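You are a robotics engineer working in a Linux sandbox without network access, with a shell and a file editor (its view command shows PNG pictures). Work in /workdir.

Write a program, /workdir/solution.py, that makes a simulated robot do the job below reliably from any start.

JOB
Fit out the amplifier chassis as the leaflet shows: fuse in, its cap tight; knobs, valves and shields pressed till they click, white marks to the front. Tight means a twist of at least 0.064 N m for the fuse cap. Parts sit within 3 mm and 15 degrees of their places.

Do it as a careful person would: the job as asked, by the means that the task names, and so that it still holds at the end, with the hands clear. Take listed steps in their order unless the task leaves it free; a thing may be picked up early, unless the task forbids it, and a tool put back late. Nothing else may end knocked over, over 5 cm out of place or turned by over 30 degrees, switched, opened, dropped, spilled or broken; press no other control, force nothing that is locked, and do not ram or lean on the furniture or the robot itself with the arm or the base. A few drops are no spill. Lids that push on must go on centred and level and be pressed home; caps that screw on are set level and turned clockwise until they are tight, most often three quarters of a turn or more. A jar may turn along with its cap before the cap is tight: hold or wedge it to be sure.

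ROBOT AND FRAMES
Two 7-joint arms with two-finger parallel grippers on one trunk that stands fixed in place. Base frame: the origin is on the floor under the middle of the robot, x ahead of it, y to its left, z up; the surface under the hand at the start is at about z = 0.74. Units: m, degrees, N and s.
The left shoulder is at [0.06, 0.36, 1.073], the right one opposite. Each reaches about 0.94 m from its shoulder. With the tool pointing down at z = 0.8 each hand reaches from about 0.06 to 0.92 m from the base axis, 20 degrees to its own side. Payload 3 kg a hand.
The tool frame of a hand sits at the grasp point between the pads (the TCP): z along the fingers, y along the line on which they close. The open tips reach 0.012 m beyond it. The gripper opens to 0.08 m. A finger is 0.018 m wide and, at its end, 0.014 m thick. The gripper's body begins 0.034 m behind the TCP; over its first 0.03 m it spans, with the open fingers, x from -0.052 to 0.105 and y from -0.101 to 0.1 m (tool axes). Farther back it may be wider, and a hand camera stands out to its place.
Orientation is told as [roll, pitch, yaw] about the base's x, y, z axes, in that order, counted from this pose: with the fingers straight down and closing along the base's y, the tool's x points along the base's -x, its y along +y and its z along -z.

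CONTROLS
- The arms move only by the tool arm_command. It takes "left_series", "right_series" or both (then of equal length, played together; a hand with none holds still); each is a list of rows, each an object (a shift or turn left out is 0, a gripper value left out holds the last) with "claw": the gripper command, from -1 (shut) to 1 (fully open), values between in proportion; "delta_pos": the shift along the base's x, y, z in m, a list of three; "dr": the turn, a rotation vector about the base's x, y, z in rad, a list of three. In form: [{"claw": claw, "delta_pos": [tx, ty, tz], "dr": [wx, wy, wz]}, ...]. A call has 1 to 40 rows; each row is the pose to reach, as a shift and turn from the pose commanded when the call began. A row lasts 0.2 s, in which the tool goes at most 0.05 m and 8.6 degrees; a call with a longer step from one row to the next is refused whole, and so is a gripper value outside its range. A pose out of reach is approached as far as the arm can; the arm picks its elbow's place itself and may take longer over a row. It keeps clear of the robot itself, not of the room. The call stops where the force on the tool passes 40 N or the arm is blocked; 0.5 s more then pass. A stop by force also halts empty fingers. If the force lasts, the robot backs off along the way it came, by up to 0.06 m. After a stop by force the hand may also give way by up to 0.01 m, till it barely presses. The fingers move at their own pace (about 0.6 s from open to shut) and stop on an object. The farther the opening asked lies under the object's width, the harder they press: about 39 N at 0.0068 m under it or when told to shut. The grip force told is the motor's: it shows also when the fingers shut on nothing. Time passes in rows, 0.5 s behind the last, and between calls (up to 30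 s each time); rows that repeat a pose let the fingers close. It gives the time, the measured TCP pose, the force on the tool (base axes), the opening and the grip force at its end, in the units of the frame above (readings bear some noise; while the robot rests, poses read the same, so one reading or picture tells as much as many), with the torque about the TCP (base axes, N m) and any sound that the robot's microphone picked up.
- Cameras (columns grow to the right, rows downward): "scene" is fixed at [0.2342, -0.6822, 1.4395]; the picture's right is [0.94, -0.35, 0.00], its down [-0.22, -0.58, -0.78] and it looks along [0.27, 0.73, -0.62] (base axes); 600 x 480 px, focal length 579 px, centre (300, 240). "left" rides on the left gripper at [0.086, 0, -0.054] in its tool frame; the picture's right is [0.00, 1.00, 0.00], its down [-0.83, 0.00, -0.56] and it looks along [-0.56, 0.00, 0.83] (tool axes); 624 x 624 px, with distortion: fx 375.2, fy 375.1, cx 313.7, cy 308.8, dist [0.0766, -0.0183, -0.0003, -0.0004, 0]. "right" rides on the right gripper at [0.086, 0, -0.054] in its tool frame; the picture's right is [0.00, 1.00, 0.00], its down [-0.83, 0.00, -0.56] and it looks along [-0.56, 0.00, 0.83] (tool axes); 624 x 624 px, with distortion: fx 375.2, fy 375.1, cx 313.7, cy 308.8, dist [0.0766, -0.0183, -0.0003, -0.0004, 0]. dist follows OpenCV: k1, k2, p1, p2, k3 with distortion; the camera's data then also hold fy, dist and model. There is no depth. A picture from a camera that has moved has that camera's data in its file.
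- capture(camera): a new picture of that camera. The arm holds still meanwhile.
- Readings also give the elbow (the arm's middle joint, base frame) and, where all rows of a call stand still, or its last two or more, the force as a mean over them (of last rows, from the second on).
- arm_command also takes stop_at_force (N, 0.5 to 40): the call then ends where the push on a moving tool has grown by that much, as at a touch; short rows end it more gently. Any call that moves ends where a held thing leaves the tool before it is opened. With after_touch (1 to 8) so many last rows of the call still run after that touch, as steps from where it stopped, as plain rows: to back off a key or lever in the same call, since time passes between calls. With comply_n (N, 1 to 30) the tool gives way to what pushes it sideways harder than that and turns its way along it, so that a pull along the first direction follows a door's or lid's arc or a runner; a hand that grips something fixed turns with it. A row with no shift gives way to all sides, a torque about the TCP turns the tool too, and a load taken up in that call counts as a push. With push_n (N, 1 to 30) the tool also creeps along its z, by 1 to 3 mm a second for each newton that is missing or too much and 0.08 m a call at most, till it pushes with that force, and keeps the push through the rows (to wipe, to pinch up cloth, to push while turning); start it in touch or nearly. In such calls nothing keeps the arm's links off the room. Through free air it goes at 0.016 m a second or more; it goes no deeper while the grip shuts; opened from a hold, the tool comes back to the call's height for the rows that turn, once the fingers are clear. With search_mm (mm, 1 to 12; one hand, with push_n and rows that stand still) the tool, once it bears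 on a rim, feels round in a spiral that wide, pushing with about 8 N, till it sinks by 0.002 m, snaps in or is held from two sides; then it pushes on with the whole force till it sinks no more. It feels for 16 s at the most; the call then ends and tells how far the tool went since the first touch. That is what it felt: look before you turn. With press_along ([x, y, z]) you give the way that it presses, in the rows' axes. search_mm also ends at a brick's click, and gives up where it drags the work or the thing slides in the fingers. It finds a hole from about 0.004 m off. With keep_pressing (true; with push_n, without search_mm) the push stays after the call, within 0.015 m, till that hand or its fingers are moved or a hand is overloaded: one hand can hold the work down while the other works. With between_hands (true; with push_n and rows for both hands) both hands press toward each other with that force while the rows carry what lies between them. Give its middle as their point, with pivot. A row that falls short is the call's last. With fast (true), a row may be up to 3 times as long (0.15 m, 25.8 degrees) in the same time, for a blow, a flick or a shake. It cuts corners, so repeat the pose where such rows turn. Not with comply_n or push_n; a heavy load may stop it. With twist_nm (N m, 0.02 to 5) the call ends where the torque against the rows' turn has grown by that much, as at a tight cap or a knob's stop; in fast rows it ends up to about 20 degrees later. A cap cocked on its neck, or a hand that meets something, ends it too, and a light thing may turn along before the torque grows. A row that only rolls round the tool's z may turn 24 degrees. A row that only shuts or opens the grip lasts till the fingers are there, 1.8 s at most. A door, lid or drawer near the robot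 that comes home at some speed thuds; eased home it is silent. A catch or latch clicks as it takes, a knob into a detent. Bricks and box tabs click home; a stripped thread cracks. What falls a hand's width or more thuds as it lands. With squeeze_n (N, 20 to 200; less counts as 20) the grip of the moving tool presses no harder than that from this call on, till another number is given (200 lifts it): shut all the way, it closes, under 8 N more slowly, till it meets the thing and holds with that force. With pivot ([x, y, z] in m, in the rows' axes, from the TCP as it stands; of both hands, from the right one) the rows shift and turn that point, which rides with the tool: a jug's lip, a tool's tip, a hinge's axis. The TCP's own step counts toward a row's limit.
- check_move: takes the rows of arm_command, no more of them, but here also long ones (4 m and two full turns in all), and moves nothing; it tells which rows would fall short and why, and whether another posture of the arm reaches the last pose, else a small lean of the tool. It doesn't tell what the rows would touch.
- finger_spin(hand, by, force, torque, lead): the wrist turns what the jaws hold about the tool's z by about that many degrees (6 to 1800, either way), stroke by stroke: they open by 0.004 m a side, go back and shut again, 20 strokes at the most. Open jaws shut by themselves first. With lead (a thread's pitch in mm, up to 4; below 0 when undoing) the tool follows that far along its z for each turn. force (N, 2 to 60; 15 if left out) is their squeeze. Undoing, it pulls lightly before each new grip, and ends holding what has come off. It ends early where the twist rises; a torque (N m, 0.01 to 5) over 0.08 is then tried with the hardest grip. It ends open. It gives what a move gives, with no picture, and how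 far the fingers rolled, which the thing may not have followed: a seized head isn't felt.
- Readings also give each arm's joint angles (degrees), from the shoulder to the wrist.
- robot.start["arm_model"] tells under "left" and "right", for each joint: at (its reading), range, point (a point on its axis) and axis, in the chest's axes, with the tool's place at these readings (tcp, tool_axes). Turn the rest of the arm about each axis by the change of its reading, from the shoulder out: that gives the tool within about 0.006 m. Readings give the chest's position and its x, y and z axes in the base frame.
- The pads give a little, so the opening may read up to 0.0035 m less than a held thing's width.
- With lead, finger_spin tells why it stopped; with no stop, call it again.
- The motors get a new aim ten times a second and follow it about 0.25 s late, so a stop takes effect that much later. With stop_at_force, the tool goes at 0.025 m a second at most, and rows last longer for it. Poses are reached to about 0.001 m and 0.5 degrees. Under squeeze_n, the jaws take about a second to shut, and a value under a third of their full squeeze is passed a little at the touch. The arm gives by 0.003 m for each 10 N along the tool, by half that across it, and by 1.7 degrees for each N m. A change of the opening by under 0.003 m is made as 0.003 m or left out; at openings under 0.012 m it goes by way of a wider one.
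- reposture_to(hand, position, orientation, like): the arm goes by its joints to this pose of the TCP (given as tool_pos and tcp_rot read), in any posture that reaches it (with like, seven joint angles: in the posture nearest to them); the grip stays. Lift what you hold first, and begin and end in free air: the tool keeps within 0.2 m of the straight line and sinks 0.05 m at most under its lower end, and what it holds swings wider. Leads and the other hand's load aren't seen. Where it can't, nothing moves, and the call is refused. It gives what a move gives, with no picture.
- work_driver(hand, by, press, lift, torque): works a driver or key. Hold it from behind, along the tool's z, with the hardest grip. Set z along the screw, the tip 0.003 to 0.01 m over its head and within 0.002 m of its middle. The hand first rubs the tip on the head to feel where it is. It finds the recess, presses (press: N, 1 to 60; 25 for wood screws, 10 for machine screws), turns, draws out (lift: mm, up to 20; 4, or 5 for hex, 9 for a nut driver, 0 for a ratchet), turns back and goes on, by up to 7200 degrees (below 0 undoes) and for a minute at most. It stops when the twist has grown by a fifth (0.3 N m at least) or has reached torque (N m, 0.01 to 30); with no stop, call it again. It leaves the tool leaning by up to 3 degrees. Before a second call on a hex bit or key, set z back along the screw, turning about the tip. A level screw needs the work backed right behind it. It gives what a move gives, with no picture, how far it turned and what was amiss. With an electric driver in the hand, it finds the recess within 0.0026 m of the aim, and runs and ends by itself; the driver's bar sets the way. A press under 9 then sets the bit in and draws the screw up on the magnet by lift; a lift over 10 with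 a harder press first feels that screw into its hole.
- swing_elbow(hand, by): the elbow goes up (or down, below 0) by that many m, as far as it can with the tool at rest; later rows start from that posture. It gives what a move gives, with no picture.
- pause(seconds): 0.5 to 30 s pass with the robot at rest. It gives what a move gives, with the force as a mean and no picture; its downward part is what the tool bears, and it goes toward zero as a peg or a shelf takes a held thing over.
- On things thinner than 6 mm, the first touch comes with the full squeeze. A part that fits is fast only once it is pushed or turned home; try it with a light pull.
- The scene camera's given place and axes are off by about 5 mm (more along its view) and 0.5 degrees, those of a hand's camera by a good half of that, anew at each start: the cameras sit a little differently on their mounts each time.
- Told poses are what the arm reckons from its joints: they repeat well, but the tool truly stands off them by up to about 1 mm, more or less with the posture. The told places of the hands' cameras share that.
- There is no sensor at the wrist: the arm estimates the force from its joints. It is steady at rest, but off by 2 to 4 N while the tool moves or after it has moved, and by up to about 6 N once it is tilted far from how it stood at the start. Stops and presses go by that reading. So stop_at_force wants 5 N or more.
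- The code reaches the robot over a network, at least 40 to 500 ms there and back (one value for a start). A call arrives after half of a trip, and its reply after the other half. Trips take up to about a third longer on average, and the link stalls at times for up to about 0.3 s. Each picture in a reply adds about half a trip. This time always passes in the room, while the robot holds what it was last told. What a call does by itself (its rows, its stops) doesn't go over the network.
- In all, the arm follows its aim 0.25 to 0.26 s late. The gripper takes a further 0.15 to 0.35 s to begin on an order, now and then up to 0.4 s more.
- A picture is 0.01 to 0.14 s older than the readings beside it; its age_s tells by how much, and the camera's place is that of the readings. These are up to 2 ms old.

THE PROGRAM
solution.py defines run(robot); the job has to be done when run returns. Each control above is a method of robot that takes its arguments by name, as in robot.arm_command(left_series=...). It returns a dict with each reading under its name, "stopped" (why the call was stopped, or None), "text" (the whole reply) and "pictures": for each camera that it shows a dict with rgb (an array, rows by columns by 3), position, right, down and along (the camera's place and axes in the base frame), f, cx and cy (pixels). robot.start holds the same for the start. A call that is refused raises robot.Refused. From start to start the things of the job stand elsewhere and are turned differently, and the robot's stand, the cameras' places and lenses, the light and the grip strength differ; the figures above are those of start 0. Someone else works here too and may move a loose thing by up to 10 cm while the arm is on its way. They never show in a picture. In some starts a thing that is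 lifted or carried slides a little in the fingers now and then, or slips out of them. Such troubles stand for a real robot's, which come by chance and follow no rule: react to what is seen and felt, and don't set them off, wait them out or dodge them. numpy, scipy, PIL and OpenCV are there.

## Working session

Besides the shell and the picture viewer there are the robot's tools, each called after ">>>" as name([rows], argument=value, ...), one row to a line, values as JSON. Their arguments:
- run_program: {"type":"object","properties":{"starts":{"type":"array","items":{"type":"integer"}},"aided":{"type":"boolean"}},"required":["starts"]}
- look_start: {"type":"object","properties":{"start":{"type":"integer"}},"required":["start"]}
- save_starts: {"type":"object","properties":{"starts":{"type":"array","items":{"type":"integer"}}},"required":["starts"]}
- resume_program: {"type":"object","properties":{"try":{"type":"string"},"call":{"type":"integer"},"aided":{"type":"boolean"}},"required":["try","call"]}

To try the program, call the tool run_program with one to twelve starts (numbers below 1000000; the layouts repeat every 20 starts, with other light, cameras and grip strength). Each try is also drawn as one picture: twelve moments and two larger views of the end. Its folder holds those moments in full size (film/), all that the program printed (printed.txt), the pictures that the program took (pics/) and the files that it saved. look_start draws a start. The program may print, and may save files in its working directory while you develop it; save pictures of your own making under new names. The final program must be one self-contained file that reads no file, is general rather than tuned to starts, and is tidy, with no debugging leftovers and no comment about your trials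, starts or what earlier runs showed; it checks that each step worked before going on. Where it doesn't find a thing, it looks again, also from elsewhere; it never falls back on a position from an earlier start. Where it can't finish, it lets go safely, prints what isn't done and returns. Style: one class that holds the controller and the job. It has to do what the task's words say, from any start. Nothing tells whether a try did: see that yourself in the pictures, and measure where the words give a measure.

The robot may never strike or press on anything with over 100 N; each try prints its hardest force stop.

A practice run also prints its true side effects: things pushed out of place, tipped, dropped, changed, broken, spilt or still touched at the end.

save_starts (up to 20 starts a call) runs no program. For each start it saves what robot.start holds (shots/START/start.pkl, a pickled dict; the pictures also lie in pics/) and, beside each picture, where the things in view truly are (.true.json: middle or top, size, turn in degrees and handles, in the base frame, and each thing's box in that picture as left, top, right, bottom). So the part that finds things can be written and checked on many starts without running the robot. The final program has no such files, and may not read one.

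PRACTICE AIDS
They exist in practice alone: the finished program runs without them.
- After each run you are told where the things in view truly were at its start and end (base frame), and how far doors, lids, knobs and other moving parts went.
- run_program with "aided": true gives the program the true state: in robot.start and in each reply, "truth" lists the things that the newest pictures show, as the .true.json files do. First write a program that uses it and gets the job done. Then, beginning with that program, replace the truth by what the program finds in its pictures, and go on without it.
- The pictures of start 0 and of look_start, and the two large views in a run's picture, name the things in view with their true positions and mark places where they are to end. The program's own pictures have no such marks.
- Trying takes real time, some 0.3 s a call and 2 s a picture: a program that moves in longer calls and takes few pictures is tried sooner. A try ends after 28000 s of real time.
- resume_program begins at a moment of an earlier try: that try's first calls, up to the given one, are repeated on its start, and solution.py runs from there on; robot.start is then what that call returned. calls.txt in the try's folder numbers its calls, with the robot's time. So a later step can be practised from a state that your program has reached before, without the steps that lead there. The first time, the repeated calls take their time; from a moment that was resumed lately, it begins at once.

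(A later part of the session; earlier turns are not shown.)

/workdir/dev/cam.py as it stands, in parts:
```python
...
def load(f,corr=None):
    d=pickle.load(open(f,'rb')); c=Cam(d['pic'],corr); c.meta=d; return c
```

>>> run_program(starts=[101,102,103,104,109,116], aided=true)

```text
start 101: the program ran to its end; ended at 332 s after 233 calls; force stops 0; side effects: none; picture: runs/012_start101/film.png
truly, at the start (base frame, m): black pointer knob middle [0.35, 0.16, 0.757], turned -90.0 degrees; black pointer knob middle [0.362, 0.001, 0.757], turned 33.0 degrees; black pointer knob middle [0.35, 0.103, 0.757], turned -120.0 degrees; red pointer knob middle [0.35, 0.046, 0.757], turned -80.0 degrees; small valve middle [0.36, 0.295, 0.779], turned -90.0 degrees; valve shield middle [0.36, 0.37, 0.779], turned -90.0 degrees; small valve middle [0.42, 0.295, 0.779], turned -120.0 degrees; valve shield middle [0.422, 0.387, 0.764], turned 37.0 degrees; small valve middle [0.48, 0.295, 0.779], turned -75.0 degrees; valve shield middle [0.48, 0.37, 0.779], turned -90.0 degrees; power valve middle [0.505, -0.158, 0.8], turned -70.0 degrees; power valve middle [0.435, -0.158, 0.8], turned -90.0 degrees; rectifier valve middle [0.365, -0.158, 0.792], turned -125.0 degrees; fuse cap middle [0.318, -0.215, 0.761], turned 157.0 degrees; amplifier chassis middle [0.49, 0.07, 0.806], turned -90.0 degrees; leaflet middle [0.785, 0.145, 0.873], turned -78.0 degrees
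truly, at the end (base frame, m): black pointer knob middle [0.435, 0.18, 0.813], turned -90.0 degrees; black pointer knob middle [0.435, 0.07, 0.813], turned -90.0 degrees; black pointer knob middle [0.435, 0.125, 0.813], turned -95.0 degrees; red pointer knob middle [0.435, 0.015, 0.813], turned -90.0 degrees; small valve middle [0.484, 0.07, 0.83], turned -90.0 degrees; valve shield middle [0.484, 0.07, 0.832], turned -90.0 degrees; small valve middle [0.484, 0.125, 0.83], turned -89.0 degrees; valve shield middle [0.413, 0.396, 0.764], turned 135.0 degrees; small valve middle [0.484, 0.18, 0.83], turned -90.0 degrees; valve shield middle [0.484, 0.125, 0.832], turned -129.0 degrees; power valve middle [0.538, 0.073, 0.853], turned -90.0 degrees; power valve middle [0.538, 0.128, 0.853], turned -90.0 degrees; rectifier valve middle [0.538, 0.018, 0.845], turned -90.0 degrees; fuse cap middle [0.484, -0.005, 0.828], turned 157.0 degrees
.5381, 0.1282, 0.9304, 0.2, -0.5, -0.2] err [ -0.1   0.3 -11.4] [-0.1  0.   0. ] F [0.6, -1.4, 1.1] w 0.0381  
   RESULT power valve [ 1. -0.] -90.0 0 1
== 14 power valve [0.048 0.003]
  t=307.6 left aim [0.4, 0.5, 1.1, 0.0, 0.0, 0.0] err [0.  0.4 0.8] [ 0.   0.1 -0.1] F [-0.2, -1.1, -3.3] w 0.0381  
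  check  every row is in reach
  plan 0.61 right [ 0.505 -0.158  0.838  0.     0.    60.   ] [ 0.538  0.073  0.89   0.     0.    40.   ]
  t=310.9 right aim [0.505, -0.158, 0.888, 0.0, 0.0, 60.0] err [-0.5  0.5  0.5] [0.1 0.1 0.2] F [0.1, -1.6, 0.5] w 0.0428  
  t=312.1 right aim [0.505, -0.158, 0.838, 0.0, 0.0, 60.0] err [-0.4  0.7  0.9] [0.  0.  0.1] F [0.7, 0.3, -0.3] w 0.0428  
  t=313.3 right aim [0.505, -0.158, 0.838, 0.0, 0.0, 60.0] err [-0.4  0.7  0.6] [0.  0.  0.1] F [0.9, 0.2, -0.3] w 0.0289  
   in hand shut: [ 0.4 -0.7 38.6] spin -130 tilt 0 foot 0.751
  t=315.2 right aim [0.505, -0.158, 0.992, 0.0, 0.0, 60.0] err [-0.5  0.   1. ] [0.  0.  0.1] F [-0.2, -0.6, -1.3] w 0.0289  
   in hand lifted: [ 0.6 -0.9 38. ] spin -130 tilt 1 foot 0.905
  t=316.9 right aim [0.538, 0.073, 0.992, 0.0, 0.0, 40.0] err [-0.2  0.4  0.5] [-0.1  0.1  0.2] F [1.2, -1.6, 0.3] w 0.0289  
   in hand over: [ 0.8  0.3 37.5] spin -130 tilt 1 foot 0.905
  t=318.4 right aim [0.538, 0.073, 0.916, 0.0, 0.0, 40.0] err [0.2 0.5 0.2] [ 0.   0.  -0.2] F [1.3, 1.1, -0.5] w 0.0289  
   in hand hover: [ 0.5 -0.3 37.2] spin -130 tilt 1 foot 0.829
   offset [0. 0.]
  t=322.1 right aim [0.538, 0.073, 0.888, 0.0, 0.0, 40.0] err [0.3 0.7 3.6] [ 0.   0.1 -0.2] F [0.5, -0.6, 0.7] w 0.0289 {'stop_at_force': 6} ["stopped in row 14 (right hand): the force on the tool changed by as much as was asked; the commanded pose now lies on the row's line, as far along as the tool got"]
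   in hand touch: [ 0.6 -0.3 37.6] spin -130 tilt 1 foot 0.804
  t=324.3 right aim [0.5383, 0.0737, 0.8916, 0.0, 0.1, 39.8] err [ 0.8 -0.4 -1.5] [ 0.  -0.5 -0.2] F [-5.7, -8.6, 27.0] w 0.0289 {'push_n': 28, 'press_along': [0, 0, -1]} ['heard: snap']
   in hand pushed: [ 1.3  0.5 36.1] spin -130 tilt 1 foot 0.804
  t=326.6 right aim [0.5391, 0.0733, 0.8901, 0.0, -0.4, 39.6] err [-0.2 -0.3  0. ] [0.1 0.  0. ] F [1.4, -0.3, -0.8] w 0.0377  
  t=327.8 right aim [0.5389, 0.073, 0.9301, 0.1, -0.4, 39.6] err [ -1.1   0.2 -14.2] [-0.5  0.3  0.5] F [1.9, -0.6, -0.7] w 0.0377  
   RESULT power valve [ 0. -0.] -90.0 1 1
  t=331.6 right aim [0.4, -0.5, 1.1, 0.0, 0.0, 0.0] err [-0.2  0.9 -0.1] [ 0.2  0.  -0.1] F [0.8, 0.3, 0.9] w 0.0377

start 102: the program ran to its end; ended at 277 s after 210 calls; force stops 0; side effects: none; picture: runs/012_start102/film.png
truly, at the start (base frame, m): long fuse middle [0.565, -0.385, 0.765], turned -90.0 degrees; black pointer knob middle [0.548, -0.002, 0.757], turned 138.0 degrees; black pointer knob middle [0.55, -0.16, 0.757], turned -55.0 degrees; black pointer knob middle [0.55, -0.047, 0.757], turned -120.0 degrees; red pointer knob middle [0.55, -0.104, 0.757], turned -80.0 degrees; small valve middle [0.56, 0.145, 0.779], turned -90.0 degrees; valve shield middle [0.559, 0.202, 0.764], turned 69.0 degrees; small valve middle [0.62, 0.145, 0.779], turned -120.0 degrees; valve shield middle [0.62, 0.22, 0.779], turned -90.0 degrees; small valve middle [0.68, 0.145, 0.779], turned -75.0 degrees; valve shield middle [0.68, 0.22, 0.779], turned -90.0 degrees; power valve middle [0.705, -0.308, 0.8], turned -70.0 degrees; power valve middle [0.635, -0.308, 0.8], turned -90.0 degrees; rectifier valve middle [0.565, -0.308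, 0.792], turned -125.0 degrees; fuse cap middle [0.565, -0.208, 0.761], turned 123.0 degrees; amplifier chassis middle [0.69, -0.08, 0.806], turned -90.0 degrees
truly, at the end (base frame, m): black pointer knob middle [0.635, -0.025, 0.813], turned -90.0 degrees; black pointer knob middle [0.55, -0.16, 0.757], turned -55.0 degrees; black pointer knob middle [0.635, -0.08, 0.813], turned -92.0 degrees; red pointer knob middle [0.635, -0.135, 0.813], turned -90.0 degrees; valve shield middle [0.549, 0.203, 0.764], turned 177.0 degrees; small valve middle [0.684, -0.025, 0.83], turned -90.0 degrees; valve shield middle [0.684, -0.08, 0.832], turned -90.0 degrees; small valve middle [0.685, 0.03, 0.83], turned -90.0 degrees; valve shield middle [0.684, -0.025, 0.832], turned -130.0 degrees; power valve middle [0.738, -0.077, 0.853], turned -90.0 degrees; power valve middle [0.738, -0.022, 0.853], turned -90.0 degrees; rectifier valve middle [0.738, -0.132, 0.845], turned -90.0 degrees; fuse cap middle [0.684, -0.155, 0.828], turned 93.0 degrees
0.1] err [-0.4 -0.4  0. ] [ 0.1 -0.1  0. ] F [0.3, -0.6, 2.7] w 0.0378  
  t=254.7 right aim [0.7386, -0.0223, 0.9304, 0.0, -0.7, 0.1] err [ -1.    0.5 -15.6] [-0.2  0.7  0. ] F [-1.9, 0.3, -1.0] w 0.0378  
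   RESULT power valve [0. 0.] -90.0 1 1
== 14 power valve [0.048 0.003]
  check  every row is in reach
  plan 1.2 right [ 0.705 -0.308  0.838  0.     0.    60.   ] [ 0.738 -0.077  0.89   0.     0.    40.   ]
  t=257.5 right aim [0.705, -0.308, 0.888, 0.0, 0.0, 60.0] err [0.6 0.  0.4] [-0.1 -0.3  0.4] F [0.3, 1.1, 0.6] w 0.0429  
  t=258.8 right aim [0.705, -0.308, 0.838, 0.0, 0.0, 60.0] err [ 0.   0.  -0.7] [-0.1 -0.2  0.3] F [-0.4, 0.0, 1.9] w 0.0429  
  t=259.9 right aim [0.705, -0.308, 0.838, 0.0, 0.0, 60.0] err [ 0.   0.  -0.6] [ 0.  -0.2  0.3] F [-0.6, -0.3, 2.0] w 0.0288  
   in hand shut: [ 0.1  0.  37.4] spin -130 tilt 0 foot 0.751
  t=261.7 right aim [0.705, -0.308, 0.992, 0.0, 0.0, 60.0] err [ 0.1 -0.3 -0.3] [ 0.  -0.2  0.3] F [-0.1, -0.5, -0.6] w 0.0288  
   in hand lifted: [-0.1  0.2 36.7] spin -130 tilt 0 foot 0.905
  t=263.5 right aim [0.738, -0.077, 0.992, 0.0, 0.0, 40.0] err [ 0.3 -0.5 -0.5] [-0.2 -0.1  0.2] F [-0.5, -0.1, 2.6] w 0.0288  
   in hand over: [ 0.6 -0.1 36.5] spin -130 tilt 1 foot 0.905
  t=264.8 right aim [0.738, -0.077, 0.916, 0.0, 0.0, 40.0] err [0.4 0.4 0.4] [-0.1 -0.3  0.3] F [0.3, -1.1, 1.1] w 0.0288  
   in hand hover: [ 0.8  0.  37.4] spin -130 tilt 0 foot 0.83
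   offset [ 0. -0.]
  t=268.4 right aim [0.738, -0.077, 0.888, 0.0, 0.0, 40.0] err [ 0.3 -0.3  2.7] [ 0.  -0.2  0.3] F [-1.4, -1.3, 1.1] w 0.0288 {'stop_at_force': 6} ["stopped in row 14 (right hand): the force on the tool changed by as much as was asked; the commanded pose now lies on the row's line, as far along as the tool got"]
   in hand touch: [ 0.2  0.4 36.7] spin -130 tilt 0 foot 0.804
  t=270.5 right aim [0.7383, -0.0773, 0.8907, 0.0, -0.2, 40.3] err [ 0.5  0.5 -1.2] [-0.1 -0.6 -0.1] F [-9.5, -3.6, 26.9] w 0.0288 {'push_n': 28, 'press_along': [0, 0, -1]} ['heard: snap']
   in hand pushed: [ 1.2  0.4 35.5] spin -130 tilt 0 foot 0.804
  t=272.5 right aim [0.7388, -0.0768, 0.8895, -0.1, -0.8, 40.2] err [-0.3 -0.3  0. ] [ 0.1  0.  -0.1] F [-0.7, 0.0, 0.7] w 0.0378  
  t=273.6 right aim [0.7385, -0.0771, 0.9295, 0.0, -0.8, 40.1] err [ -0.2   0.1 -16.9] [-0.2  0.5  0. ] F [-1.4, 0.8, 1.4] w 0.0378  
   RESULT power valve [0. 0.] -90.0 0 1
  t=277.4 right aim [0.4, -0.5, 1.1, 0.0, 0.0, 0.0] err [-0.4 -0.1  0.4] [ 0.1  0.  -0.1] F [-0.9, 1.0, 0.1] w 0.0378

start 103: the program ran to its end; ended at 378 s after 235 calls; force stops 0; side effects: none; picture: runs/012_start103/film.png
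truly, at the start (base frame, m): black pointer knob middle [0.45, 0.21, 0.757], turned -90.0 degrees; black pointer knob middle [0.45, 0.04, 0.757], turned -55.0 degrees; black pointer knob middle [0.44, 0.136, 0.757], turned -156.0 degrees; red pointer knob middle [0.45, 0.096, 0.757], turned -80.0 degrees; small valve middle [0.46, 0.345, 0.779], turned -90.0 degrees; valve shield middle [0.46, 0.42, 0.779], turned -90.0 degrees; small valve middle [0.52, 0.345, 0.779], turned -120.0 degrees; valve shield middle [0.52, 0.42, 0.779], turned -90.0 degrees; small valve middle [0.58, 0.345, 0.779], turned -75.0 degrees; valve shield middle [0.58, 0.42, 0.779], turned -90.0 degrees; power valve middle [0.605, -0.108, 0.8], turned -70.0 degrees; power valve middle [0.535, -0.108, 0.8], turned -90.0 degrees; rectifier valve middle [0.465, -0.108, 0.792], turned -125.0 degrees; fuse cap middle [0.485, -0.256, 0.75], turned 180.0 degrees; amplifier chassis middle [0.59, 0.12, 0.806], turned -90.0 degrees; brown parts board middle [0.55, 0.12, 0.752], turned -90.0 degrees
truly, at the end (base frame, m): long fuse middle [0.585, 0.045, 0.817], turned -130.0 degrees; black pointer knob middle [0.536, 0.23, 0.813], turned -90.0 degrees; black pointer knob middle [0.535, 0.12, 0.813], turned -91.0 degrees; black pointer knob middle [0.536, 0.175, 0.813], turned -90.0 degrees; red pointer knob middle [0.535, 0.065, 0.813], turned -90.0 degrees; small valve middle [0.584, 0.12, 0.83], turned -90.0 degrees; valve shield middle [0.584, 0.12, 0.832], turned -90.0 degrees; small valve middle [0.585, 0.175, 0.83], turned -90.0 degrees; valve shield middle [0.585, 0.175, 0.832], turned -130.0 degrees; valve shield middle [0.585, 0.23, 0.832], turned -120.0 degrees; power valve middle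 [0.638, 0.123, 0.853], turned -90.0 degrees; power valve middle [0.639, 0.178, 0.853], turned -90.0 degrees; rectifier valve middle [0.638, 0.068, 0.845], turned -90.0 degrees; fuse cap middle [0.485, -0.256, 0.75], turned 180.0 degrees; address label middle [0.563, 0.79, 0.815], turned -90.0 degrees
0.2, -0.2, 0.0] err [-0.3  0.   0. ] [0. 0. 0.] F [-1.3, -1.2, -0.5] w 0.0378  
  t=351.1 left aim [0.6383, 0.1782, 0.9303, 0.2, -0.2, 0.0] err [ -0.6  -0.9 -12.7] [-0.2  0.4  0. ] F [0.0, -1.6, -1.4] w 0.0378  
   RESULT power valve [ 1. -1.] -90.0 0 1
== 14 power valve [0.048 0.003]
  check  every row is in reach
  plan 1.05 left [  0.605  -0.108   0.838   0.      0.    -60.   ] [  0.638   0.123   0.89    0.      0.    -80.   ]
  t=355.4 left aim [0.605, -0.108, 0.888, 0.0, 0.0, -60.0] err [0.8 1.3 0.4] [ 0.  -0.1  0.1] F [-0.4, -1.9, -1.1] w 0.0429  
  t=357.3 left aim [0.605, -0.108, 0.838, 0.0, 0.0, -60.0] err [ 0.5  1.3 -0.3] [0.  0.  0.2] F [-1.7, -1.3, -1.0] w 0.0429  
  t=358.6 left aim [0.605, -0.108, 0.838, 0.0, 0.0, -60.0] err [ 0.3  1.2 -0.4] [ 0.1 -0.1  0.1] F [-1.6, -1.3, -0.8] w 0.0286  
   in hand shut: [-0.8 -0.9 37.6] spin -10 tilt 0 foot 0.751
  t=360.9 left aim [0.605, -0.108, 0.992, 0.0, 0.0, -60.0] err [ 0.2  0.8 -0.2] [0.1 0.  0.1] F [-0.5, -1.1, -1.4] w 0.0286  
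   in hand lifted: [-0.6 -0.6 36.8] spin -10 tilt 0 foot 0.905
  t=362.8 left aim [0.638, 0.123, 0.992, 0.0, 0.0, -80.0] err [-0.5  0.4 -0.3] [ 0.  -0.3  0.1] F [-0.5, -0.6, 0.1] w 0.0286  
   in hand over: [-1.1 -0.7 36.7] spin -10 tilt 1 foot 0.905
  t=364.4 left aim [0.638, 0.123, 0.916, 0.0, 0.0, -80.0] err [-0.2  1.3  0. ] [0.3 0.  0. ] F [-1.3, -0.7, -1.9] w 0.0286  
   in hand hover: [-1.3 -0.2 37. ] spin -10 tilt 0 foot 0.829
   offset [0. 0.]
  t=368.4 left aim [0.638, 0.123, 0.888, 0.0, 0.0, -80.0] err [0.5 0.9 2.8] [0.3 0.  0. ] F [-0.5, -0.5, -0.3] w 0.0286 {'stop_at_force': 6} ["stopped in row 14 (left hand): the force on the tool changed by as much as was asked; the commanded pose now lies on the row's line, as far along as the tool got"]
   in hand touch: [-1.8 -1.  36.8] spin -10 tilt 0 foot 0.804
  t=370.7 left aim [0.6385, 0.1239, 0.8908, 0.3, 0.0, -80.0] err [ 0.1  0.  -1.1] [-0.1 -0.1  0. ] F [-10.5, 2.8, 27.3] w 0.0286 {'push_n': 28, 'press_along': [0, 0, -1]} ['heard: snap']
   in hand pushed: [-1.7 -1.  35.7] spin -10 tilt 0 foot 0.804
  t=372.9 left aim [0.6386, 0.1239, 0.8897, 0.2, -0.1, -80.0] err [-0.1  0.   0. ] [0. 0. 0.] F [-1.4, -1.7, -0.9] w 0.0387  
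  t=374.2 left aim [0.6385, 0.1239, 0.9297, 0.2, -0.1, -80.0] err [ -0.2   0.  -13.4] [ 0.  -0.1  0. ] F [-1.6, -0.1, -2.1] w 0.0387  
   RESULT power valve [ 0. -1.] -90.0 0 1
  t=378.3 left aim [0.4, 0.5, 1.1, 0.0, 0.0, 0.0] err [-0.2  0.2 -0.1] [-0.1  0.1  0.2] F [-1.0, -1.3, -0.5] w 0.0387

start 104: the program ran to its end; ended at 290 s after 221 calls; force stops 0; side effects: chassis shield1 is still touched; chassis big0 is still touched; picture: runs/012_start104/film.png
truly, at the start (base frame, m): long fuse middle [0.515, -0.385, 0.765], turned -90.0 degrees; black pointer knob middle [0.5, 0.01, 0.757], turned -90.0 degrees; black pointer knob middle [0.5, -0.16, 0.757], turned -55.0 degrees; black pointer knob middle [0.5, -0.047, 0.757], turned -120.0 degrees; red pointer knob middle [0.5, -0.104, 0.757], turned -80.0 degrees; small valve middle [0.51, 0.145, 0.779], turned -90.0 degrees; valve shield middle [0.51, 0.22, 0.779], turned -90.0 degrees; small valve middle [0.57, 0.145, 0.779], turned -120.0 degrees; valve shield middle [0.57, 0.22, 0.779], turned -90.0 degrees; small valve middle [0.63, 0.145, 0.779], turned -75.0 degrees; valve shield middle [0.63, 0.22, 0.779], turned -90.0 degrees; power valve middle [0.655, -0.308, 0.8], turned -70.0 degrees; power valve middle [0.585, -0.308, 0.8], turned -90.0 degrees; rectifier valve middle [0.515, -0.308, 0.792], turned -125.0 degrees; fuse cap middle [0.497, -0.229, 0.761], turned 34.0 degrees; amplifier chassis middle [0.64, -0.08, 0.806], turned -90.0 degrees
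truly, at the end (base frame, m): black pointer knob middle [0.585, 0.03, 0.813], turned -91.0 degrees; black pointer knob middle [0.585, -0.08, 0.813], turned -91.0 degrees; black pointer knob middle [0.585, -0.025, 0.813], turned -91.0 degrees; red pointer knob middle [0.585, -0.135, 0.813], turned -110.0 degrees; valve shield middle [0.634, -0.08, 0.833], turned -83.0 degrees; small valve middle [0.634, -0.025, 0.83], turned -91.0 degrees; valve shield middle [0.39, 0.5, 1.078], turned 80.0 degrees; small valve middle [0.634, 0.03, 0.83], turned -89.0 degrees; power valve middle [0.4, -0.5, 1.062], turned -130.0 degrees; rectifier valve middle [0.688, -0.132, 0.845], turned -83.0 degrees; fuse cap middle [0.634, -0.155, 0.828], turned 54.0 degrees
3.3] [-0.1 -0.1  0.1] F [-0.1, -0.6, 0.9] w 0.0291 {'stop_at_force': 6} ["stopped in row 14 (right hand): the force on the tool changed by as much as was asked; the commanded pose now lies on the row's line, as far along as the tool got"]
   in hand touch: [-1.  -0.5 37.3] spin -90 tilt 0 foot 0.804
  t=272.2 right aim [0.6879, -0.0214, 0.8913, -0.1, -0.1, 0.1] err [ 0.6 -0.3 -1.5] [ 0.1 -0.5 -0.1] F [-10.9, -6.8, 27.2] w 0.0291 {'push_n': 28, 'press_along': [0, 0, -1]} ['heard: snap']
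   in hand pushed: [-0.1 -0.3 35.8] spin -90 tilt 0 foot 0.804
  t=274.2 right aim [0.6885, -0.0217, 0.8898, 0.0, -0.6, 0.0] err [-0.7 -0.3  0. ] [0.1 0.  0. ] F [1.5, -0.9, 0.4] w 0.0381  
  t=275.3 right aim [0.6878, -0.022, 0.9298, 0.1, -0.6, 0.0] err [ -0.1   0.3 -16.3] [-0.3  0.7  0. ] F [1.9, 0.0, -0.3] w 0.0381  
   RESULT power valve [1. 0.] -90.0 0 1
== 14 power valve [0.048 0.003]
  check  every row is in reach
  plan 0.61 right [ 0.655 -0.308  0.838  0.     0.    60.   ] [ 0.688 -0.077  0.89   0.     0.    40.   ]
  t=278.5 right aim [0.655, -0.308, 0.888, 0.0, 0.0, 60.0] err [ 0.5 -0.3  0. ] [-0.1 -0.2  0.1] F [0.5, -0.5, -1.4] w 0.0429  
  t=279.8 right aim [0.655, -0.308, 0.838, 0.0, 0.0, 60.0] err [ 0.6 -0.3  0.3] [-0.1 -0.2  0.1] F [1.7, -2.6, 0.7] w 0.0429  
  t=280.9 right aim [0.655, -0.308, 0.838, 0.0, 0.0, 60.0] err [ 0.6 -0.4  0.3] [-0.2 -0.2  0.1] F [1.9, -2.6, 0.5] w 0.0288  
   in hand shut: [ 0.1  0.9 38.3] spin -130 tilt 0 foot 0.751
  t=282.9 right aim [0.655, -0.308, 0.992, 0.0, 0.0, 60.0] err [0.2 0.2 0.2] [-0.1 -0.2  0.1] F [1.2, -1.1, -2.2] w 0.0288  
   in hand lifted: [ 0.4  0.1 38.2] spin -130 tilt 1 foot 0.905
   !! MOVED t=284.6 power valve [ 0.689 -0.022  0.854] -90.0 0 -> [ 0.688 -0.077  0.954] -90.0 0
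  t=284.6 right aim [0.688, -0.077, 0.992, 0.0, 0.0, 40.0] err [ 0.6 -0.5 -0.5] [-0.1 -0.4  0.2] F [1.0, 0.0, -0.9] w 0.0288  
   in hand over: [ 174.7 -154.3   36.6] spin -110 tilt 1 foot 0.905
   !! MOVED t=286.0 power valve [ 0.688 -0.077  0.954] -90.0 0 -> [ 0.688 -0.077  0.879] -90.0 1
  t=286.0 right aim [0.688, -0.077, 0.916, 0.0, 0.0, 40.0] err [ 0.1 -0.1  0.5] [-0.1 -0.4  0.2] F [1.6, -0.7, -0.2] w 0.0288  
   in hand hover: [-35.   42.3  63.7] spin -130 tilt 0 foot 0.803
   !! SLID [-35.1  41.4  25.4]
   !! LOST
   !! MOVED t=290.0 power valve [ 0.688 -0.077  0.879] -90.0 1 -> [ 0.4   -0.5    1.062] -130.0 0
  t=290.0 right aim [0.4, -0.5, 1.1, 0.0, 0.0, 0.0] err [ 0.   0.  -0.2] [-0.3 -0.3  0. ] F [-0.8, -0.2, -0.1] w 0.0288

start 109: the program ran to its end; ended at 341 s after 230 calls; force stops 0; side effects: none; picture: runs/012_start109/film.png
truly, at the start (base frame, m): long fuse middle [0.615, -0.335, 0.765], turned -90.0 degrees; black pointer knob middle [0.6, 0.06, 0.757], turned -90.0 degrees; black pointer knob middle [0.585, -0.109, 0.757], turned 43.0 degrees; black pointer knob middle [0.6, 0.003, 0.757], turned -120.0 degrees; red pointer knob middle [0.585, -0.063, 0.757], turned -26.0 degrees; small valve middle [0.61, 0.195, 0.779], turned -90.0 degrees; valve shield middle [0.592, 0.273, 0.764], turned 37.0 degrees; small valve middle [0.67, 0.195, 0.779], turned -120.0 degrees; valve shield middle [0.67, 0.27, 0.779], turned -90.0 degrees; small valve middle [0.73, 0.195, 0.779], turned -75.0 degrees; valve shield middle [0.73, 0.27, 0.779], turned -90.0 degrees; power valve middle [0.755, -0.258, 0.8], turned -70.0 degrees; power valve middle [0.685, -0.258, 0.8], turned -90.0 degrees; rectifier valve middle [0.615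, -0.258, 0.792], turned -125.0 degrees; fuse cap middle [0.592, -0.37, 0.761], turned 80.0 degrees; amplifier chassis middle [0.74, -0.03, 0.806], turned -90.0 degrees
truly, at the end (base frame, m): black pointer knob middle [0.686, 0.08, 0.813], turned -90.0 degrees; black pointer knob middle [0.685, -0.03, 0.813], turned -91.0 degrees; black pointer knob middle [0.685, 0.025, 0.813], turned -90.0 degrees; red pointer knob middle [0.685, -0.085, 0.813], turned -90.0 degrees; valve shield middle [0.601, 0.265, 0.764], turned -44.0 degrees; small valve middle [0.734, 0.025, 0.83], turned -90.0 degrees; valve shield middle [0.734, -0.03, 0.832], turned -90.0 degrees; small valve middle [0.735, 0.08, 0.83], turned -90.0 degrees; valve shield middle [0.734, 0.025, 0.832], turned -130.0 degrees; power valve middle [0.788, -0.027, 0.853], turned -90.0 degrees; power valve middle [0.789, 0.028, 0.853], turned -90.0 degrees; rectifier valve middle [0.788, -0.082, 0.845], turned -90.0 degrees; fuse cap middle [0.734, -0.105, 0.828], turned 39.0 degrees
 err [-0.2 -0.3 -0.1] [ 0.  -0.1  0. ] F [0.5, -2.5, 2.0] w 0.0379  
  t=312.9 right aim [0.788, 0.0275, 0.93, 0.3, -10.6, -0.2] err [  0.   -0.1 -17.2] [-0.2  0.4  0. ] F [-0.3, -1.4, 1.3] w 0.0379  
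   RESULT power valve [ 1. -0.] -90.0 1 1
== 14 power valve [0.048 0.003]
  check  every row is in reach
  plan 3.28 right [  0.755  -0.258   0.838   0.    -10.     70.   ] [ 7.88e-01 -2.70e-02  8.90e-01  0.00e+00 -1.00e+01  5.00e+01]
  t=316.6 right aim [0.755, -0.258, 0.888, 0.0, -10.0, 70.0] err [-0.1  0.3  0.3] [0.  0.3 0.3] F [1.3, -0.8, 0.2] w 0.0429  
  t=318.0 right aim [0.755, -0.258, 0.838, 0.0, -10.0, 70.0] err [0.2 0.6 0.5] [0.  0.3 0.2] F [-0.3, -0.4, 1.4] w 0.0429  
  t=319.9 right aim [0.755, -0.258, 0.838, 0.0, -10.0, 70.0] err [0.  0.6 0.2] [0.  0.3 0.2] F [0.4, -1.0, 0.6] w 0.029  
   in hand shut: [ 7.  -0.2 37.6] spin -140 tilt 0 foot 0.751
  t=322.0 right aim [0.755, -0.258, 0.992, 0.0, -10.0, 70.0] err [-0.2  0.4 -0.6] [0.  0.3 0.2] F [0.7, -0.9, -0.5] w 0.029  
   in hand lifted: [ 6.9  0.6 36.8] spin -140 tilt 1 foot 0.904
  t=324.6 right aim [0.788, -0.027, 0.992, 0.0, -10.0, 50.0] err [ 0.5 -0.6 -0.6] [0.2 0.3 0.1] F [1.3, -0.8, 2.5] w 0.029  
   in hand over: [ 7.6  0.8 36.7] spin -140 tilt 1 foot 0.904
  t=326.7 right aim [0.788, -0.027, 0.916, 0.0, -10.0, 50.0] err [-0.1  0.4 -0.2] [0.2 0.3 0.1] F [0.4, 0.3, 1.2] w 0.029  
   in hand hover: [ 7.1  0.3 36.1] spin -140 tilt 1 foot 0.829
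   offset [0. 0.]
  t=330.8 right aim [0.788, -0.027, 0.888, 0.0, -10.0, 50.0] err [0.8 0.5 3.1] [0.2 0.2 0.1] F [0.2, -1.2, 2.1] w 0.029 {'stop_at_force': 6} ["stopped in row 14 (right hand): the force on the tool changed by as much as was asked; the commanded pose now lies on the row's line, as far along as the tool got"]
   in hand touch: [ 7.2  0.2 36.4] spin -140 tilt 1 foot 0.804
  t=333.1 right aim [0.7888, -0.0265, 0.8911, 0.2, -9.8, 50.1] err [ 1.3 -0.3 -1.4] [-0.2 -0.5  0.1] F [-3.0, -3.8, 27.4] w 0.0288 {'push_n': 28, 'press_along': [0, 0, -1]} ['heard: snap']
   in hand pushed: [ 7.9  1.5 34.9] spin -140 tilt 1 foot 0.804
  t=335.6 right aim [0.7901, -0.0268, 0.8897, 0.0, -10.3, 50.2] err [0.1 0.  0. ] [0.1 0.  0. ] F [0.1, -0.5, 1.2] w 0.0378  
  t=336.9 right aim [0.7902, -0.0268, 0.9297, 0.1, -10.3, 50.2] err [ -2.4   0.5 -17.9] [-0.3  0.6  0.1] F [1.5, -0.9, 0.2] w 0.0378  
   RESULT power valve [ 0. -0.] -90.0 1 1
  t=341.1 right aim [0.4, -0.5, 1.1, 0.0, 0.0, 0.0] err [-0.3  0.2 -0.8] [ 0.  -0.3 -0.1] F [-0.5, -0.6, 0.2] w 0.0378

start 116: the program ran to its end; ended at 323 s after 216 calls; force stops 0; side effects: none; picture: runs/012_start116/film.png
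truly, at the start (base frame, m): black pointer knob middle [0.35, 0.01, 0.757], turned -90.0 degrees; black pointer knob middle [0.35, -0.16, 0.757], turned -55.0 degrees; black pointer knob middle [0.35, -0.047, 0.757], turned -120.0 degrees; red pointer knob middle [0.364, -0.12, 0.757], turned -96.0 degrees; small valve middle [0.36, 0.145, 0.779], turned -90.0 degrees; valve shield middle [0.364, 0.234, 0.764], turned -40.0 degrees; small valve middle [0.42, 0.145, 0.779], turned -120.0 degrees; valve shield middle [0.42, 0.22, 0.779], turned -90.0 degrees; small valve middle [0.48, 0.145, 0.779], turned -75.0 degrees; valve shield middle [0.48, 0.22, 0.779], turned -90.0 degrees; power valve middle [0.505, -0.308, 0.8], turned -70.0 degrees; power valve middle [0.435, -0.308, 0.8], turned -90.0 degrees; rectifier valve middle [0.365, -0.308, 0.792], turned -125.0 degrees; fuse cap middle [0.278, -0.301, 0.75], turned -95.0 degrees; amplifier chassis middle [0.49, -0.08, 0.806], turned -90.0 degrees; leaflet middle [0.812, -0.104, 0.873], turned -88.0 degrees
truly, at the end (base frame, m): long fuse middle [0.484, -0.155, 0.817], turned -130.0 degrees; black pointer knob middle [0.435, 0.03, 0.813], turned -90.0 degrees; black pointer knob middle [0.435, -0.08, 0.813], turned -89.0 degrees; black pointer knob middle [0.435, -0.025, 0.813], turned -91.0 degrees; red pointer knob middle [0.435, -0.135, 0.813], turned -91.0 degrees; small valve middle [0.484, -0.08, 0.83], turned -90.0 degrees; valve shield middle [0.367, 0.235, 0.764], turned 42.0 degrees; small valve middle [0.484, -0.025, 0.83], turned -90.0 degrees; valve shield middle [0.484, -0.08, 0.832], turned -101.0 degrees; small valve middle [0.484, 0.03, 0.83], turned -90.0 degrees; valve shield middle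 [0.484, -0.025, 0.832], turned -130.0 degrees; power valve middle [0.538, -0.077, 0.853], turned -90.0 degrees; power valve middle [0.538, -0.022, 0.853], turned -89.0 degrees; rectifier valve middle [0.538, -0.132, 0.845], turned -90.0 degrees; fuse cap middle [0.278, -0.301, 0.75], turned -95.0 degrees
 -0.1] err [-0.5 -0.2 -0.1] [0.1 0.1 0. ] F [0.0, -3.8, 2.0] w 0.0386  
  t=294.6 right aim [0.5392, -0.0223, 0.9373, 0.2, 0.0, -0.1] err [ -0.7  -0.1 -12.2] [ 0.  -0.1  0. ] F [0.2, -3.3, 0.1] w 0.0386  
   RESULT power valve [0. 0.] -89.0 1 1
== 14 power valve [0.048 0.003]
  check  every row is in reach
  plan 0.66 right [ 0.505 -0.308  0.838  0.     0.    60.   ] [ 0.538 -0.077  0.89   0.     0.    40.   ]
  t=298.7 right aim [0.505, -0.308, 0.888, 0.0, 0.0, 60.0] err [ 0.1 -0.2  0. ] [-0.3  0.1  0.4] F [0.9, -2.5, 0.4] w 0.0426  
  t=300.4 right aim [0.505, -0.308, 0.838, 0.0, 0.0, 60.0] err [ 0.   0.1 -0.3] [-0.3  0.2  0.4] F [0.8, -0.7, 2.3] w 0.0426  
  t=302.2 right aim [0.505, -0.308, 0.838, 0.0, 0.0, 60.0] err [ 0.1  0.1 -0.7] [-0.1  0.3  0.4] F [1.0, -1.2, 2.3] w 0.0288  
   in hand shut: [-0.1  0.1 37.3] spin -130 tilt 0 foot 0.751
  t=304.5 right aim [0.505, -0.308, 0.992, 0.0, 0.0, 60.0] err [-0.6  0.  -0.7] [-0.1  0.3  0.3] F [1.7, -2.2, -0.1] w 0.0288  
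   in hand lifted: [-0.5 -0.5 37.3] spin -130 tilt 0 foot 0.905
  t=307.1 right aim [0.538, -0.077, 0.992, 0.0, 0.0, 40.0] err [-0.2 -0.5 -0.5] [-0.2  0.5  0.5] F [-0.9, -3.1, 0.8] w 0.0288  
   in hand over: [-0.1 -0.4 36.5] spin -130 tilt 0 foot 0.905
  t=309.4 right aim [0.538, -0.077, 0.916, 0.0, 0.0, 40.0] err [ 0.3  0.4 -0.5] [-0.2  0.5  0.5] F [-0.2, -3.4, 1.6] w 0.0288  
   in hand hover: [ 0.2  0.  36.5] spin -130 tilt 0 foot 0.829
   offset [ 0. -0.]
  t=313.6 right aim [0.538, -0.077, 0.888, 0.0, 0.0, 40.0] err [0.8 0.3 2.8] [-0.2  0.5  0.5] F [1.4, -1.5, 2.5] w 0.0288 {'stop_at_force': 6} ["stopped in row 14 (right hand): the force on the tool changed by as much as was asked; the commanded pose now lies on the row's line, as far along as the tool got"]
   in hand touch: [-0.3 -0.2 36.8] spin -130 tilt 0 foot 0.804
  t=315.9 right aim [0.5388, -0.0767, 0.8908, -0.2, 0.5, 40.5] err [ 0.2 -0.1 -1.5] [ 0.1 -0.5 -0.1] F [-6.1, -7.9, 27.3] w 0.0288 {'push_n': 28, 'press_along': [0, 0, -1]} ['heard: snap']
   in hand pushed: [ 0.1 -0.1 35.3] spin -130 tilt 0 foot 0.804
  t=318.1 right aim [0.539, -0.0768, 0.8893, -0.1, 0.0, 40.4] err [-0.1 -0.4  0. ] [ 0.1 -0.1  0. ] F [1.2, -1.6, 2.3] w 0.0377  
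  t=319.4 right aim [0.5389, -0.0772, 0.9293, 0.0, -0.1, 40.4] err [ -0.6   1.  -11.9] [-0.4  0.3  0. ] F [0.9, -3.0, 1.2] w 0.0377  
   RESULT power valve [1. 0.] -90.0 0 1
  t=323.1 right aim [0.4, -0.5, 1.1, 0.0, 0.0, 0.0] err [-0.9 -0.5 -0.3] [ 0.3 -0.1  0. ] F [0.3, -0.7, 1.0] w 0.0377
```

```bash
cd /workdir; for d in runs/01[2-7]*; do echo $d; grep '!!\|NO PLAN\|skip\|RESULT\|Trace\|Error\|thud' $d/printed.txt | grep -v 'RESULT.*\[[ -]*0\.[ -]*0\.\].* 0 -\?[01]$' | cut -c1-160; done
```

```text
runs/012_start101
   !! MOVED t=35.6 valve shield [0.422 0.387 0.764] 37.0 90 -> [0.416 0.393 0.764] 135.0 90
   !! MOVED t=37.8 valve shield [0.416 0.393 0.764] 135.0 90 -> [0.413 0.396 0.764] 135.0 90
   RESULT red knob [ 0. -0.] -90.0 2 1
   RESULT fuse [-0. -0.] -128.0 0 -3
   RESULT shield [-0. -1.] -90.0 1 1
   RESULT shield [-0. -1.] -129.0 0 1
  skip
   RESULT power valve [ 1. -0.] -90.0 0 1
   RESULT power valve [ 0. -0.] -90.0 1 1
runs/012_start102
  NO PLAN
   !! MOVED t=31.6 valve shield [0.559 0.202 0.764] 69.0 90 -> [0.559 0.202 0.764] 177.0 90
   !! MOVED t=33.2 valve shield [0.559 0.202 0.764] 177.0 90 -> [0.549 0.203 0.764] 177.0 90
   RESULT fuse [0. 0.] -130.0 0 -3
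   RESULT shield [1. 0.] -130.0 0 1
  skip
   RESULT power valve [0. 0.] -90.0 1 1
runs/012_start103
   RESULT black knob [0. 0.] -90.0 1 1
   !! MOVED t=49.4 black pointer knob [0.44  0.136 0.757] -156.0 0 -> [0.463 0.17  0.757] -164.0 0
   !! MOVED t=None black pointer knob [0.463 0.17  0.757] -164.0 0 -> [0.474 0.187 0.757] -164.0 0
   RESULT fuse [-0.  0.] -130.0 0 -3
  skip
   RESULT small valve [ 1. -0.] -90.0 0 1
   RESULT shield [1. 0.] -90.0 0 1
   RESULT shield [-0. -1.] -130.0 0 1
   RESULT shield [1. 0.] -120.0 0 1
   RESULT power valve [ 1. -1.] -90.0 0 1
   RESULT power valve [ 0. -1.] -90.0 0 1
runs/012_start104
   !! MOVED t=21.3 black pointer knob [0.5   0.01  0.757] -90.0 0 -> [0.503 0.058 0.757] -88.0 0
   !! MOVED t=None black pointer knob [0.503 0.058 0.757] -88.0 0 -> [0.505 0.074 0.757] -86.0 0
   !! MOVED t=24.6 black pointer knob [0.505 0.074 0.757] -86.0 0 -> [0.506 0.089 0.757] -87.0 0
   RESULT fuse [-0. -1.] -129.0 0 -3
   RESULT small valve [1. 0.] -90.0 1 1
   RESULT small valve [-0.  0.] -90.0 1 1
   !! MOVED t=214.0 valve shield [0.63  0.22  0.779] -90.0 0 -> [ 0.635 -0.079  0.905] -74.0 0
   !! MOVED t=215.2 valve shield [ 0.635 -0.079  0.905] -74.0 0 -> [ 0.634 -0.08   0.854] -74.0 0
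   !! SLID [125.1 300.2 -50.4]
   !! LOST
   !! MOVED t=221.6 valve shield [ 0.634 -0.08   0.854] -74.0 0 -> [ 0.634 -0.08   0.833] -83.0 0
   !! MOVED t=None valve shield [0.51  0.221 0.905] -90.0 0 -> [0.63  0.22  0.779] -90.0 0
   !! MOVED t=229.7 valve shield [ 0.634 -0.08   0.833] -83.0 0 -> [ 0.633 -0.024  0.906] 40.0 0
   !! MOVED t=230.9 valve shield [ 0.633 -0.024  0.906] 40.0 0 -> [ 0.633 -0.024  0.855] 40.0 0
   !! MOVED t=None valve shield [0.63  0.22  0.779] -90.0 0 -> [ 0.634 -0.08   0.833] -83.0 0
   !! SLID [ 176.8  146.3 -119.1]
   !! LOST
  skip
   !! MOVED t=235.1 valve shield [0.57  0.22  0.906] -90.0 0 -> [0.391 0.5   1.078] 80.0 20
   !! MOVED t=None valve shield [ 0.633 -0.024  0.855] 40.0 0 -> [0.63  0.22  0.779] -90.0 0
   RESULT power valve [1. 0.] -90.0 0 1
   !! MOVED t=284.6 power valve [ 0.689 -0.022  0.854] -90.0 0 -> [ 0.688 -0.077  0.954] -90.0 0
   !! MOVED t=286.0 power valve [ 0.688 -0.077  0.954] -90.0 0 -> [ 0.688 -0.077  0.879] -90.0 1
   !! SLID [-35.1  41.4  25.4]
   !! LOST
   !! MOVED t=290.0 power valve [ 0.688 -0.077  0.879] -90.0 1 -> [ 0.4   -0.5    1.062] -130.0 0
runs/012_start109
   !! MOVED t=35.8 valve shield [0.592 0.273 0.764] 37.0 90 -> [0.593 0.273 0.764] -44.0 90
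   !! MOVED t=37.5 valve shield [0.593 0.273 0.764] -44.0 90 -> [0.601 0.265 0.764] -44.0 90
   RESULT fuse [-0. -1.] -129.0 0 -3
   !! SLID [0.7 1.7 0.5]
   RESULT small valve [1. 0.] -91.0 0 1
   RESULT shield [1. 0.] -90.0 1 1
  skip
   RESULT rectifier [0. 1.] -90.0 1 1
   RESULT power valve [ 1. -0.] -90.0 1 1
   RESULT power valve [ 0. -0.] -90.0 1 1
runs/012_start116
   !! MOVED t=37.0 valve shield [0.364 0.234 0.764] -40.0 90 -> [0.364 0.234 0.764] 29.0 90
   !! MOVED t=38.7 valve shield [0.364 0.234 0.764] 29.0 90 -> [0.366 0.235 0.764] 42.0 90
   RESULT fuse [-0.  0.] -130.0 0 -3
  skip
   RESULT small valve [-0. -1.] -90.0 0 1
   RESULT shield [-0.  0.] -130.0 1 1
  skip
   RESULT rectifier [ 0. -0.] -90.0 1 1
   !! SLID [ 0.1 -0.7  7.3]
   RESULT power valve [0. 0.] -89.0 1 1
   RESULT power valve [1. 0.] -90.0 0 1
```

```bash
cd /workdir && cat > dev/slides.py <<'EOF'
import re,sys,glob
import numpy as np
for f in sys.argv[1:]:
    cur=None; print(f)
    for l in open(f+'/printed.txt'):
        if l.startswith('=='): cur=l.strip()[:22]; ref=None
        m=re.match(r'\s+in hand (\w+): \[(.*)\] spin (\S+) tilt (\S+)',l)
        if m:
            v=np.r_[[float(x) for x in m[2].split()],float(m[3]),float(m[4])]
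            if m[1]=='shut': ref=v; prev=v; continue
            d=v-prev; d[3]=(d[3]+180)%360-180
            if np.abs(d[:3]).max()>2.2 or abs(d[3])>2.5 or abs(d[4])>2.5: print('   ',cur,m[1],np.round(d,1))
            prev=v
EOF
python3 dev/slides.py runs/011* runs/012*; grep -h -c 'depth after' runs/012*/printed.txt; grep -h -A14 '== 3 red' runs/012_start104/printed.txt | cut -c1-170
```

```text
runs/011_start12
    == 2 black knob [-0.05 searched [ 0.1  0.5 -3.7 -5.   0. ]
    == 7 small valve [-0.0 searched [-0.7 -0.5 -0.9 -2.   5. ]
    == 13 power valve [0.0 lifted [ 0.2 -0.5  0.6  6.   0. ]
    == 13 power valve [0.0 searched [ 2.3 -1.  -1.9  6.   5. ]
    == 14 power valve [0.0 lifted [-0.3 -0.9 10.   6.   1. ]
    == 14 power valve [0.0 searched [-2.3  2.  -0.4  1.   3. ]
runs/012_start101
    == 0 black knob [-0.05 pushed [ 1.  -0.4 -4.9  0.   0. ]
    == 1 black knob [-0.05 searched [ 1.   0.7 -3.  -6.  -1. ]
    == 2 black knob [-0.05 searched [-0.5 -0.5 -2.3 -1.   0. ]
    == 3 red knob [-0.055  pushed [ 0.4  0.1 -5.8  0.   2. ]
    == 9 shield [-0.006  0 pushed [ 1.  -0.1 -2.9  0.   0. ]
    == 10 shield [-0.006   pushed [ 0.3 -0.3 -3.   0.   0. ]
runs/012_start102
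    == 9 shield [-0.006  0 pushed [ 1.6 -0.1 -2.5  0.   0. ]
    == 10 shield [-0.006   pushed [ 1.2  0.1 -2.5  0.   0. ]
runs/012_start103
    == 9 shield [-0.006  0 pushed [ 1.   0.5 -3.   0.   0. ]
    == 10 shield [-0.006   pushed [ 0.8  0.  -2.4  0.   0. ]
    == 11 shield [-0.006   pushed [ 1.5  0.5 -2.7  0.   0. ]
runs/012_start104
    == 1 black knob [-0.05 pushed [ 1.1 -0.2 -4.7 -1.   0. ]
    == 2 black knob [-0.05 pushed [ 1.2  0.3 -4.7  0.   0. ]
    == 3 red knob [-0.055  hover [ -0.4   0.    0.2 -24.    0. ]
    == 3 red knob [-0.055  pushed [ 1.4 -0.3 -3.6  5.   0. ]
    == 9 shield [-0.006  0 over [125.2 299.3   0.6   0.    0. ]
    == 9 shield [-0.006  0 hover [ -0.1   0.6 -50.3   0.    0. ]
    == 10 shield [-0.006   over [ 194.2  145.2  -70.5 -130.     0. ]
    == 10 shield [-0.006   hover [-17.    0.6 -48.1   0.    0. ]
    == 12 rectifier [ 0.04 over [ 0.2  0.4 -0.5  7.   0. ]
    == 14 power valve [0.0 over [ 174.3 -154.4   -1.6   20.     0. ]
    == 14 power valve [0.0 hover [-209.7  196.6   27.1  -20.    -1. ]
runs/012_start109
    == 9 shield [-0.006  0 pushed [ 1.3  0.6 -2.9  0.   0. ]
runs/012_start116
    == 9 shield [-0.006  0 lifted [-0.1 -1.3 -0.7 -9.   0. ]
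    == 13 power valve [0.0 lifted [ 0.2 -1.   7.1  1.   1. ]
5
2
3
2
5
5
== 3 red knob [-0.055 -0.055]
  t=87.9 left aim [0.4, 0.5, 1.1, 0.0, 0.0, 0.0] err [-0.3  0.   0.1] [-0.1 -0.2  0.1] F [-0.5, 0.1, 0.9] w 0.0278  
  check  every row is in reach
  plan 3.58 right [ 0.5   -0.104  0.766  0.     0.    10.   ] [ 0.585 -0.135  0.821  0.     0.     0.   ]
  t=91.9 right aim [0.5, -0.104, 0.816, 0.0, 0.0, 10.0] err [-0.5  0.9 -0.2] [0.  0.1 0.2] F [0.8, -0.8, -0.9] w 0.033  
  t=93.2 right aim [0.5, -0.104, 0.766, 0.0, 0.0, 10.0] err [0.1 0.3 0.5] [0.  0.1 0.1] F [-0.1, -0.9, 0.8] w 0.033  
  t=94.6 right aim [0.5, -0.104, 0.766, 0.0, 0.0, 10.0] err [0.  0.2 0.4] [0.  0.1 0.1] F [-0.1, -1.0, 0.5] w 0.0211  
   in hand shut: [ 0.  -0.2  9.4] spin -90 tilt 0 foot 0.749
  t=96.3 right aim [0.5, -0.104, 0.892, 0.0, 0.0, 10.0] err [-0.6 -0.2  0.8] [0.  0.1 0.1] F [1.2, -0.4, 0.0] w 0.0211  
   in hand lifted: [0.3 0.3 8.8] spin -90 tilt 0 foot 0.875
  t=97.5 right aim [0.585, -0.135, 0.892, 0.0, 0.0, 0.0] err [0.2 0.2 0.2] [ 0.1 -0.1  0.2] F [1.2, -1.0, -1.4] w 0.0211  
   in hand over: [ 0.2 -0.2  9.2] spin -90 tilt 0 foot 0.875
  t=98.7 right aim [0.585, -0.135, 0.847, 0.0, 0.0, 0.0] err [-0.2  0.2  0.4] [ 0.1 -0.2  0.2] F [1.6, -1.2, -0.8] w 0.0205  
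   in hand hover: [-0.2 -0.2  9.4] spin -114 tilt 0 foot 0.83
   offset [0. 0.]
```

```bash
cd /workdir && cat > dev/crop.py <<'EOF'
import sys,pickle,numpy as np,cv2
# crop.py out cols scale x0 x1 y0 y1 files...   (after a 180 degree turn)
out,cols,sc=sys.argv[1],int(sys.argv[2]),float(sys.argv[3]); x0,x1,y0,y1=map(int,sys.argv[4:8])
ims=[]
for f in sys.argv[8:]:
    im=pickle.load(open(f,'rb'))['pic']['rgb'][::-1,::-1][y0:y1,x0:x1]
    im=cv2.resize(im,None,fx=sc,fy=sc,interpolation=cv2.INTER_CUBIC if sc>1 else cv2.INTER_AREA)[:,:,::-1].copy()
    cv2.putText(im,'/'.join(f.split('/')[-2:])[4:-4],(3,12),0,0.4,(0,255,255),1); ims.append(im)
while len(ims)%cols: ims.append(np.zeros_like(ims[0]))
cv2.imwrite(out,np.vstack([np.hstack(ims[i:i+cols]) for i in range(0,len(ims),cols)]))
EOF
python3 dev/crop.py /tmp/a.png 8 1.2 210 410 70 420 runs/012_start104/{03c,03d,04c,04d,05c,05d,07c,07d}.pkl runs/012_start116/{09c,09d,12c,12d,13c,13d}.pkl runs/012_start109/{01c,01d}.pkl  runs/012_start102/{06c,06d,14c,14d}.pkl runs/012_start101/{02c,02d,04c,04d}.pkl; python3 dev/crop.py /tmp/b.png 3 1 0 624 0 624 runs/012_start101/survey*.pkl runs/012_start109/survey*.pkl
```

```text
(no output)
```

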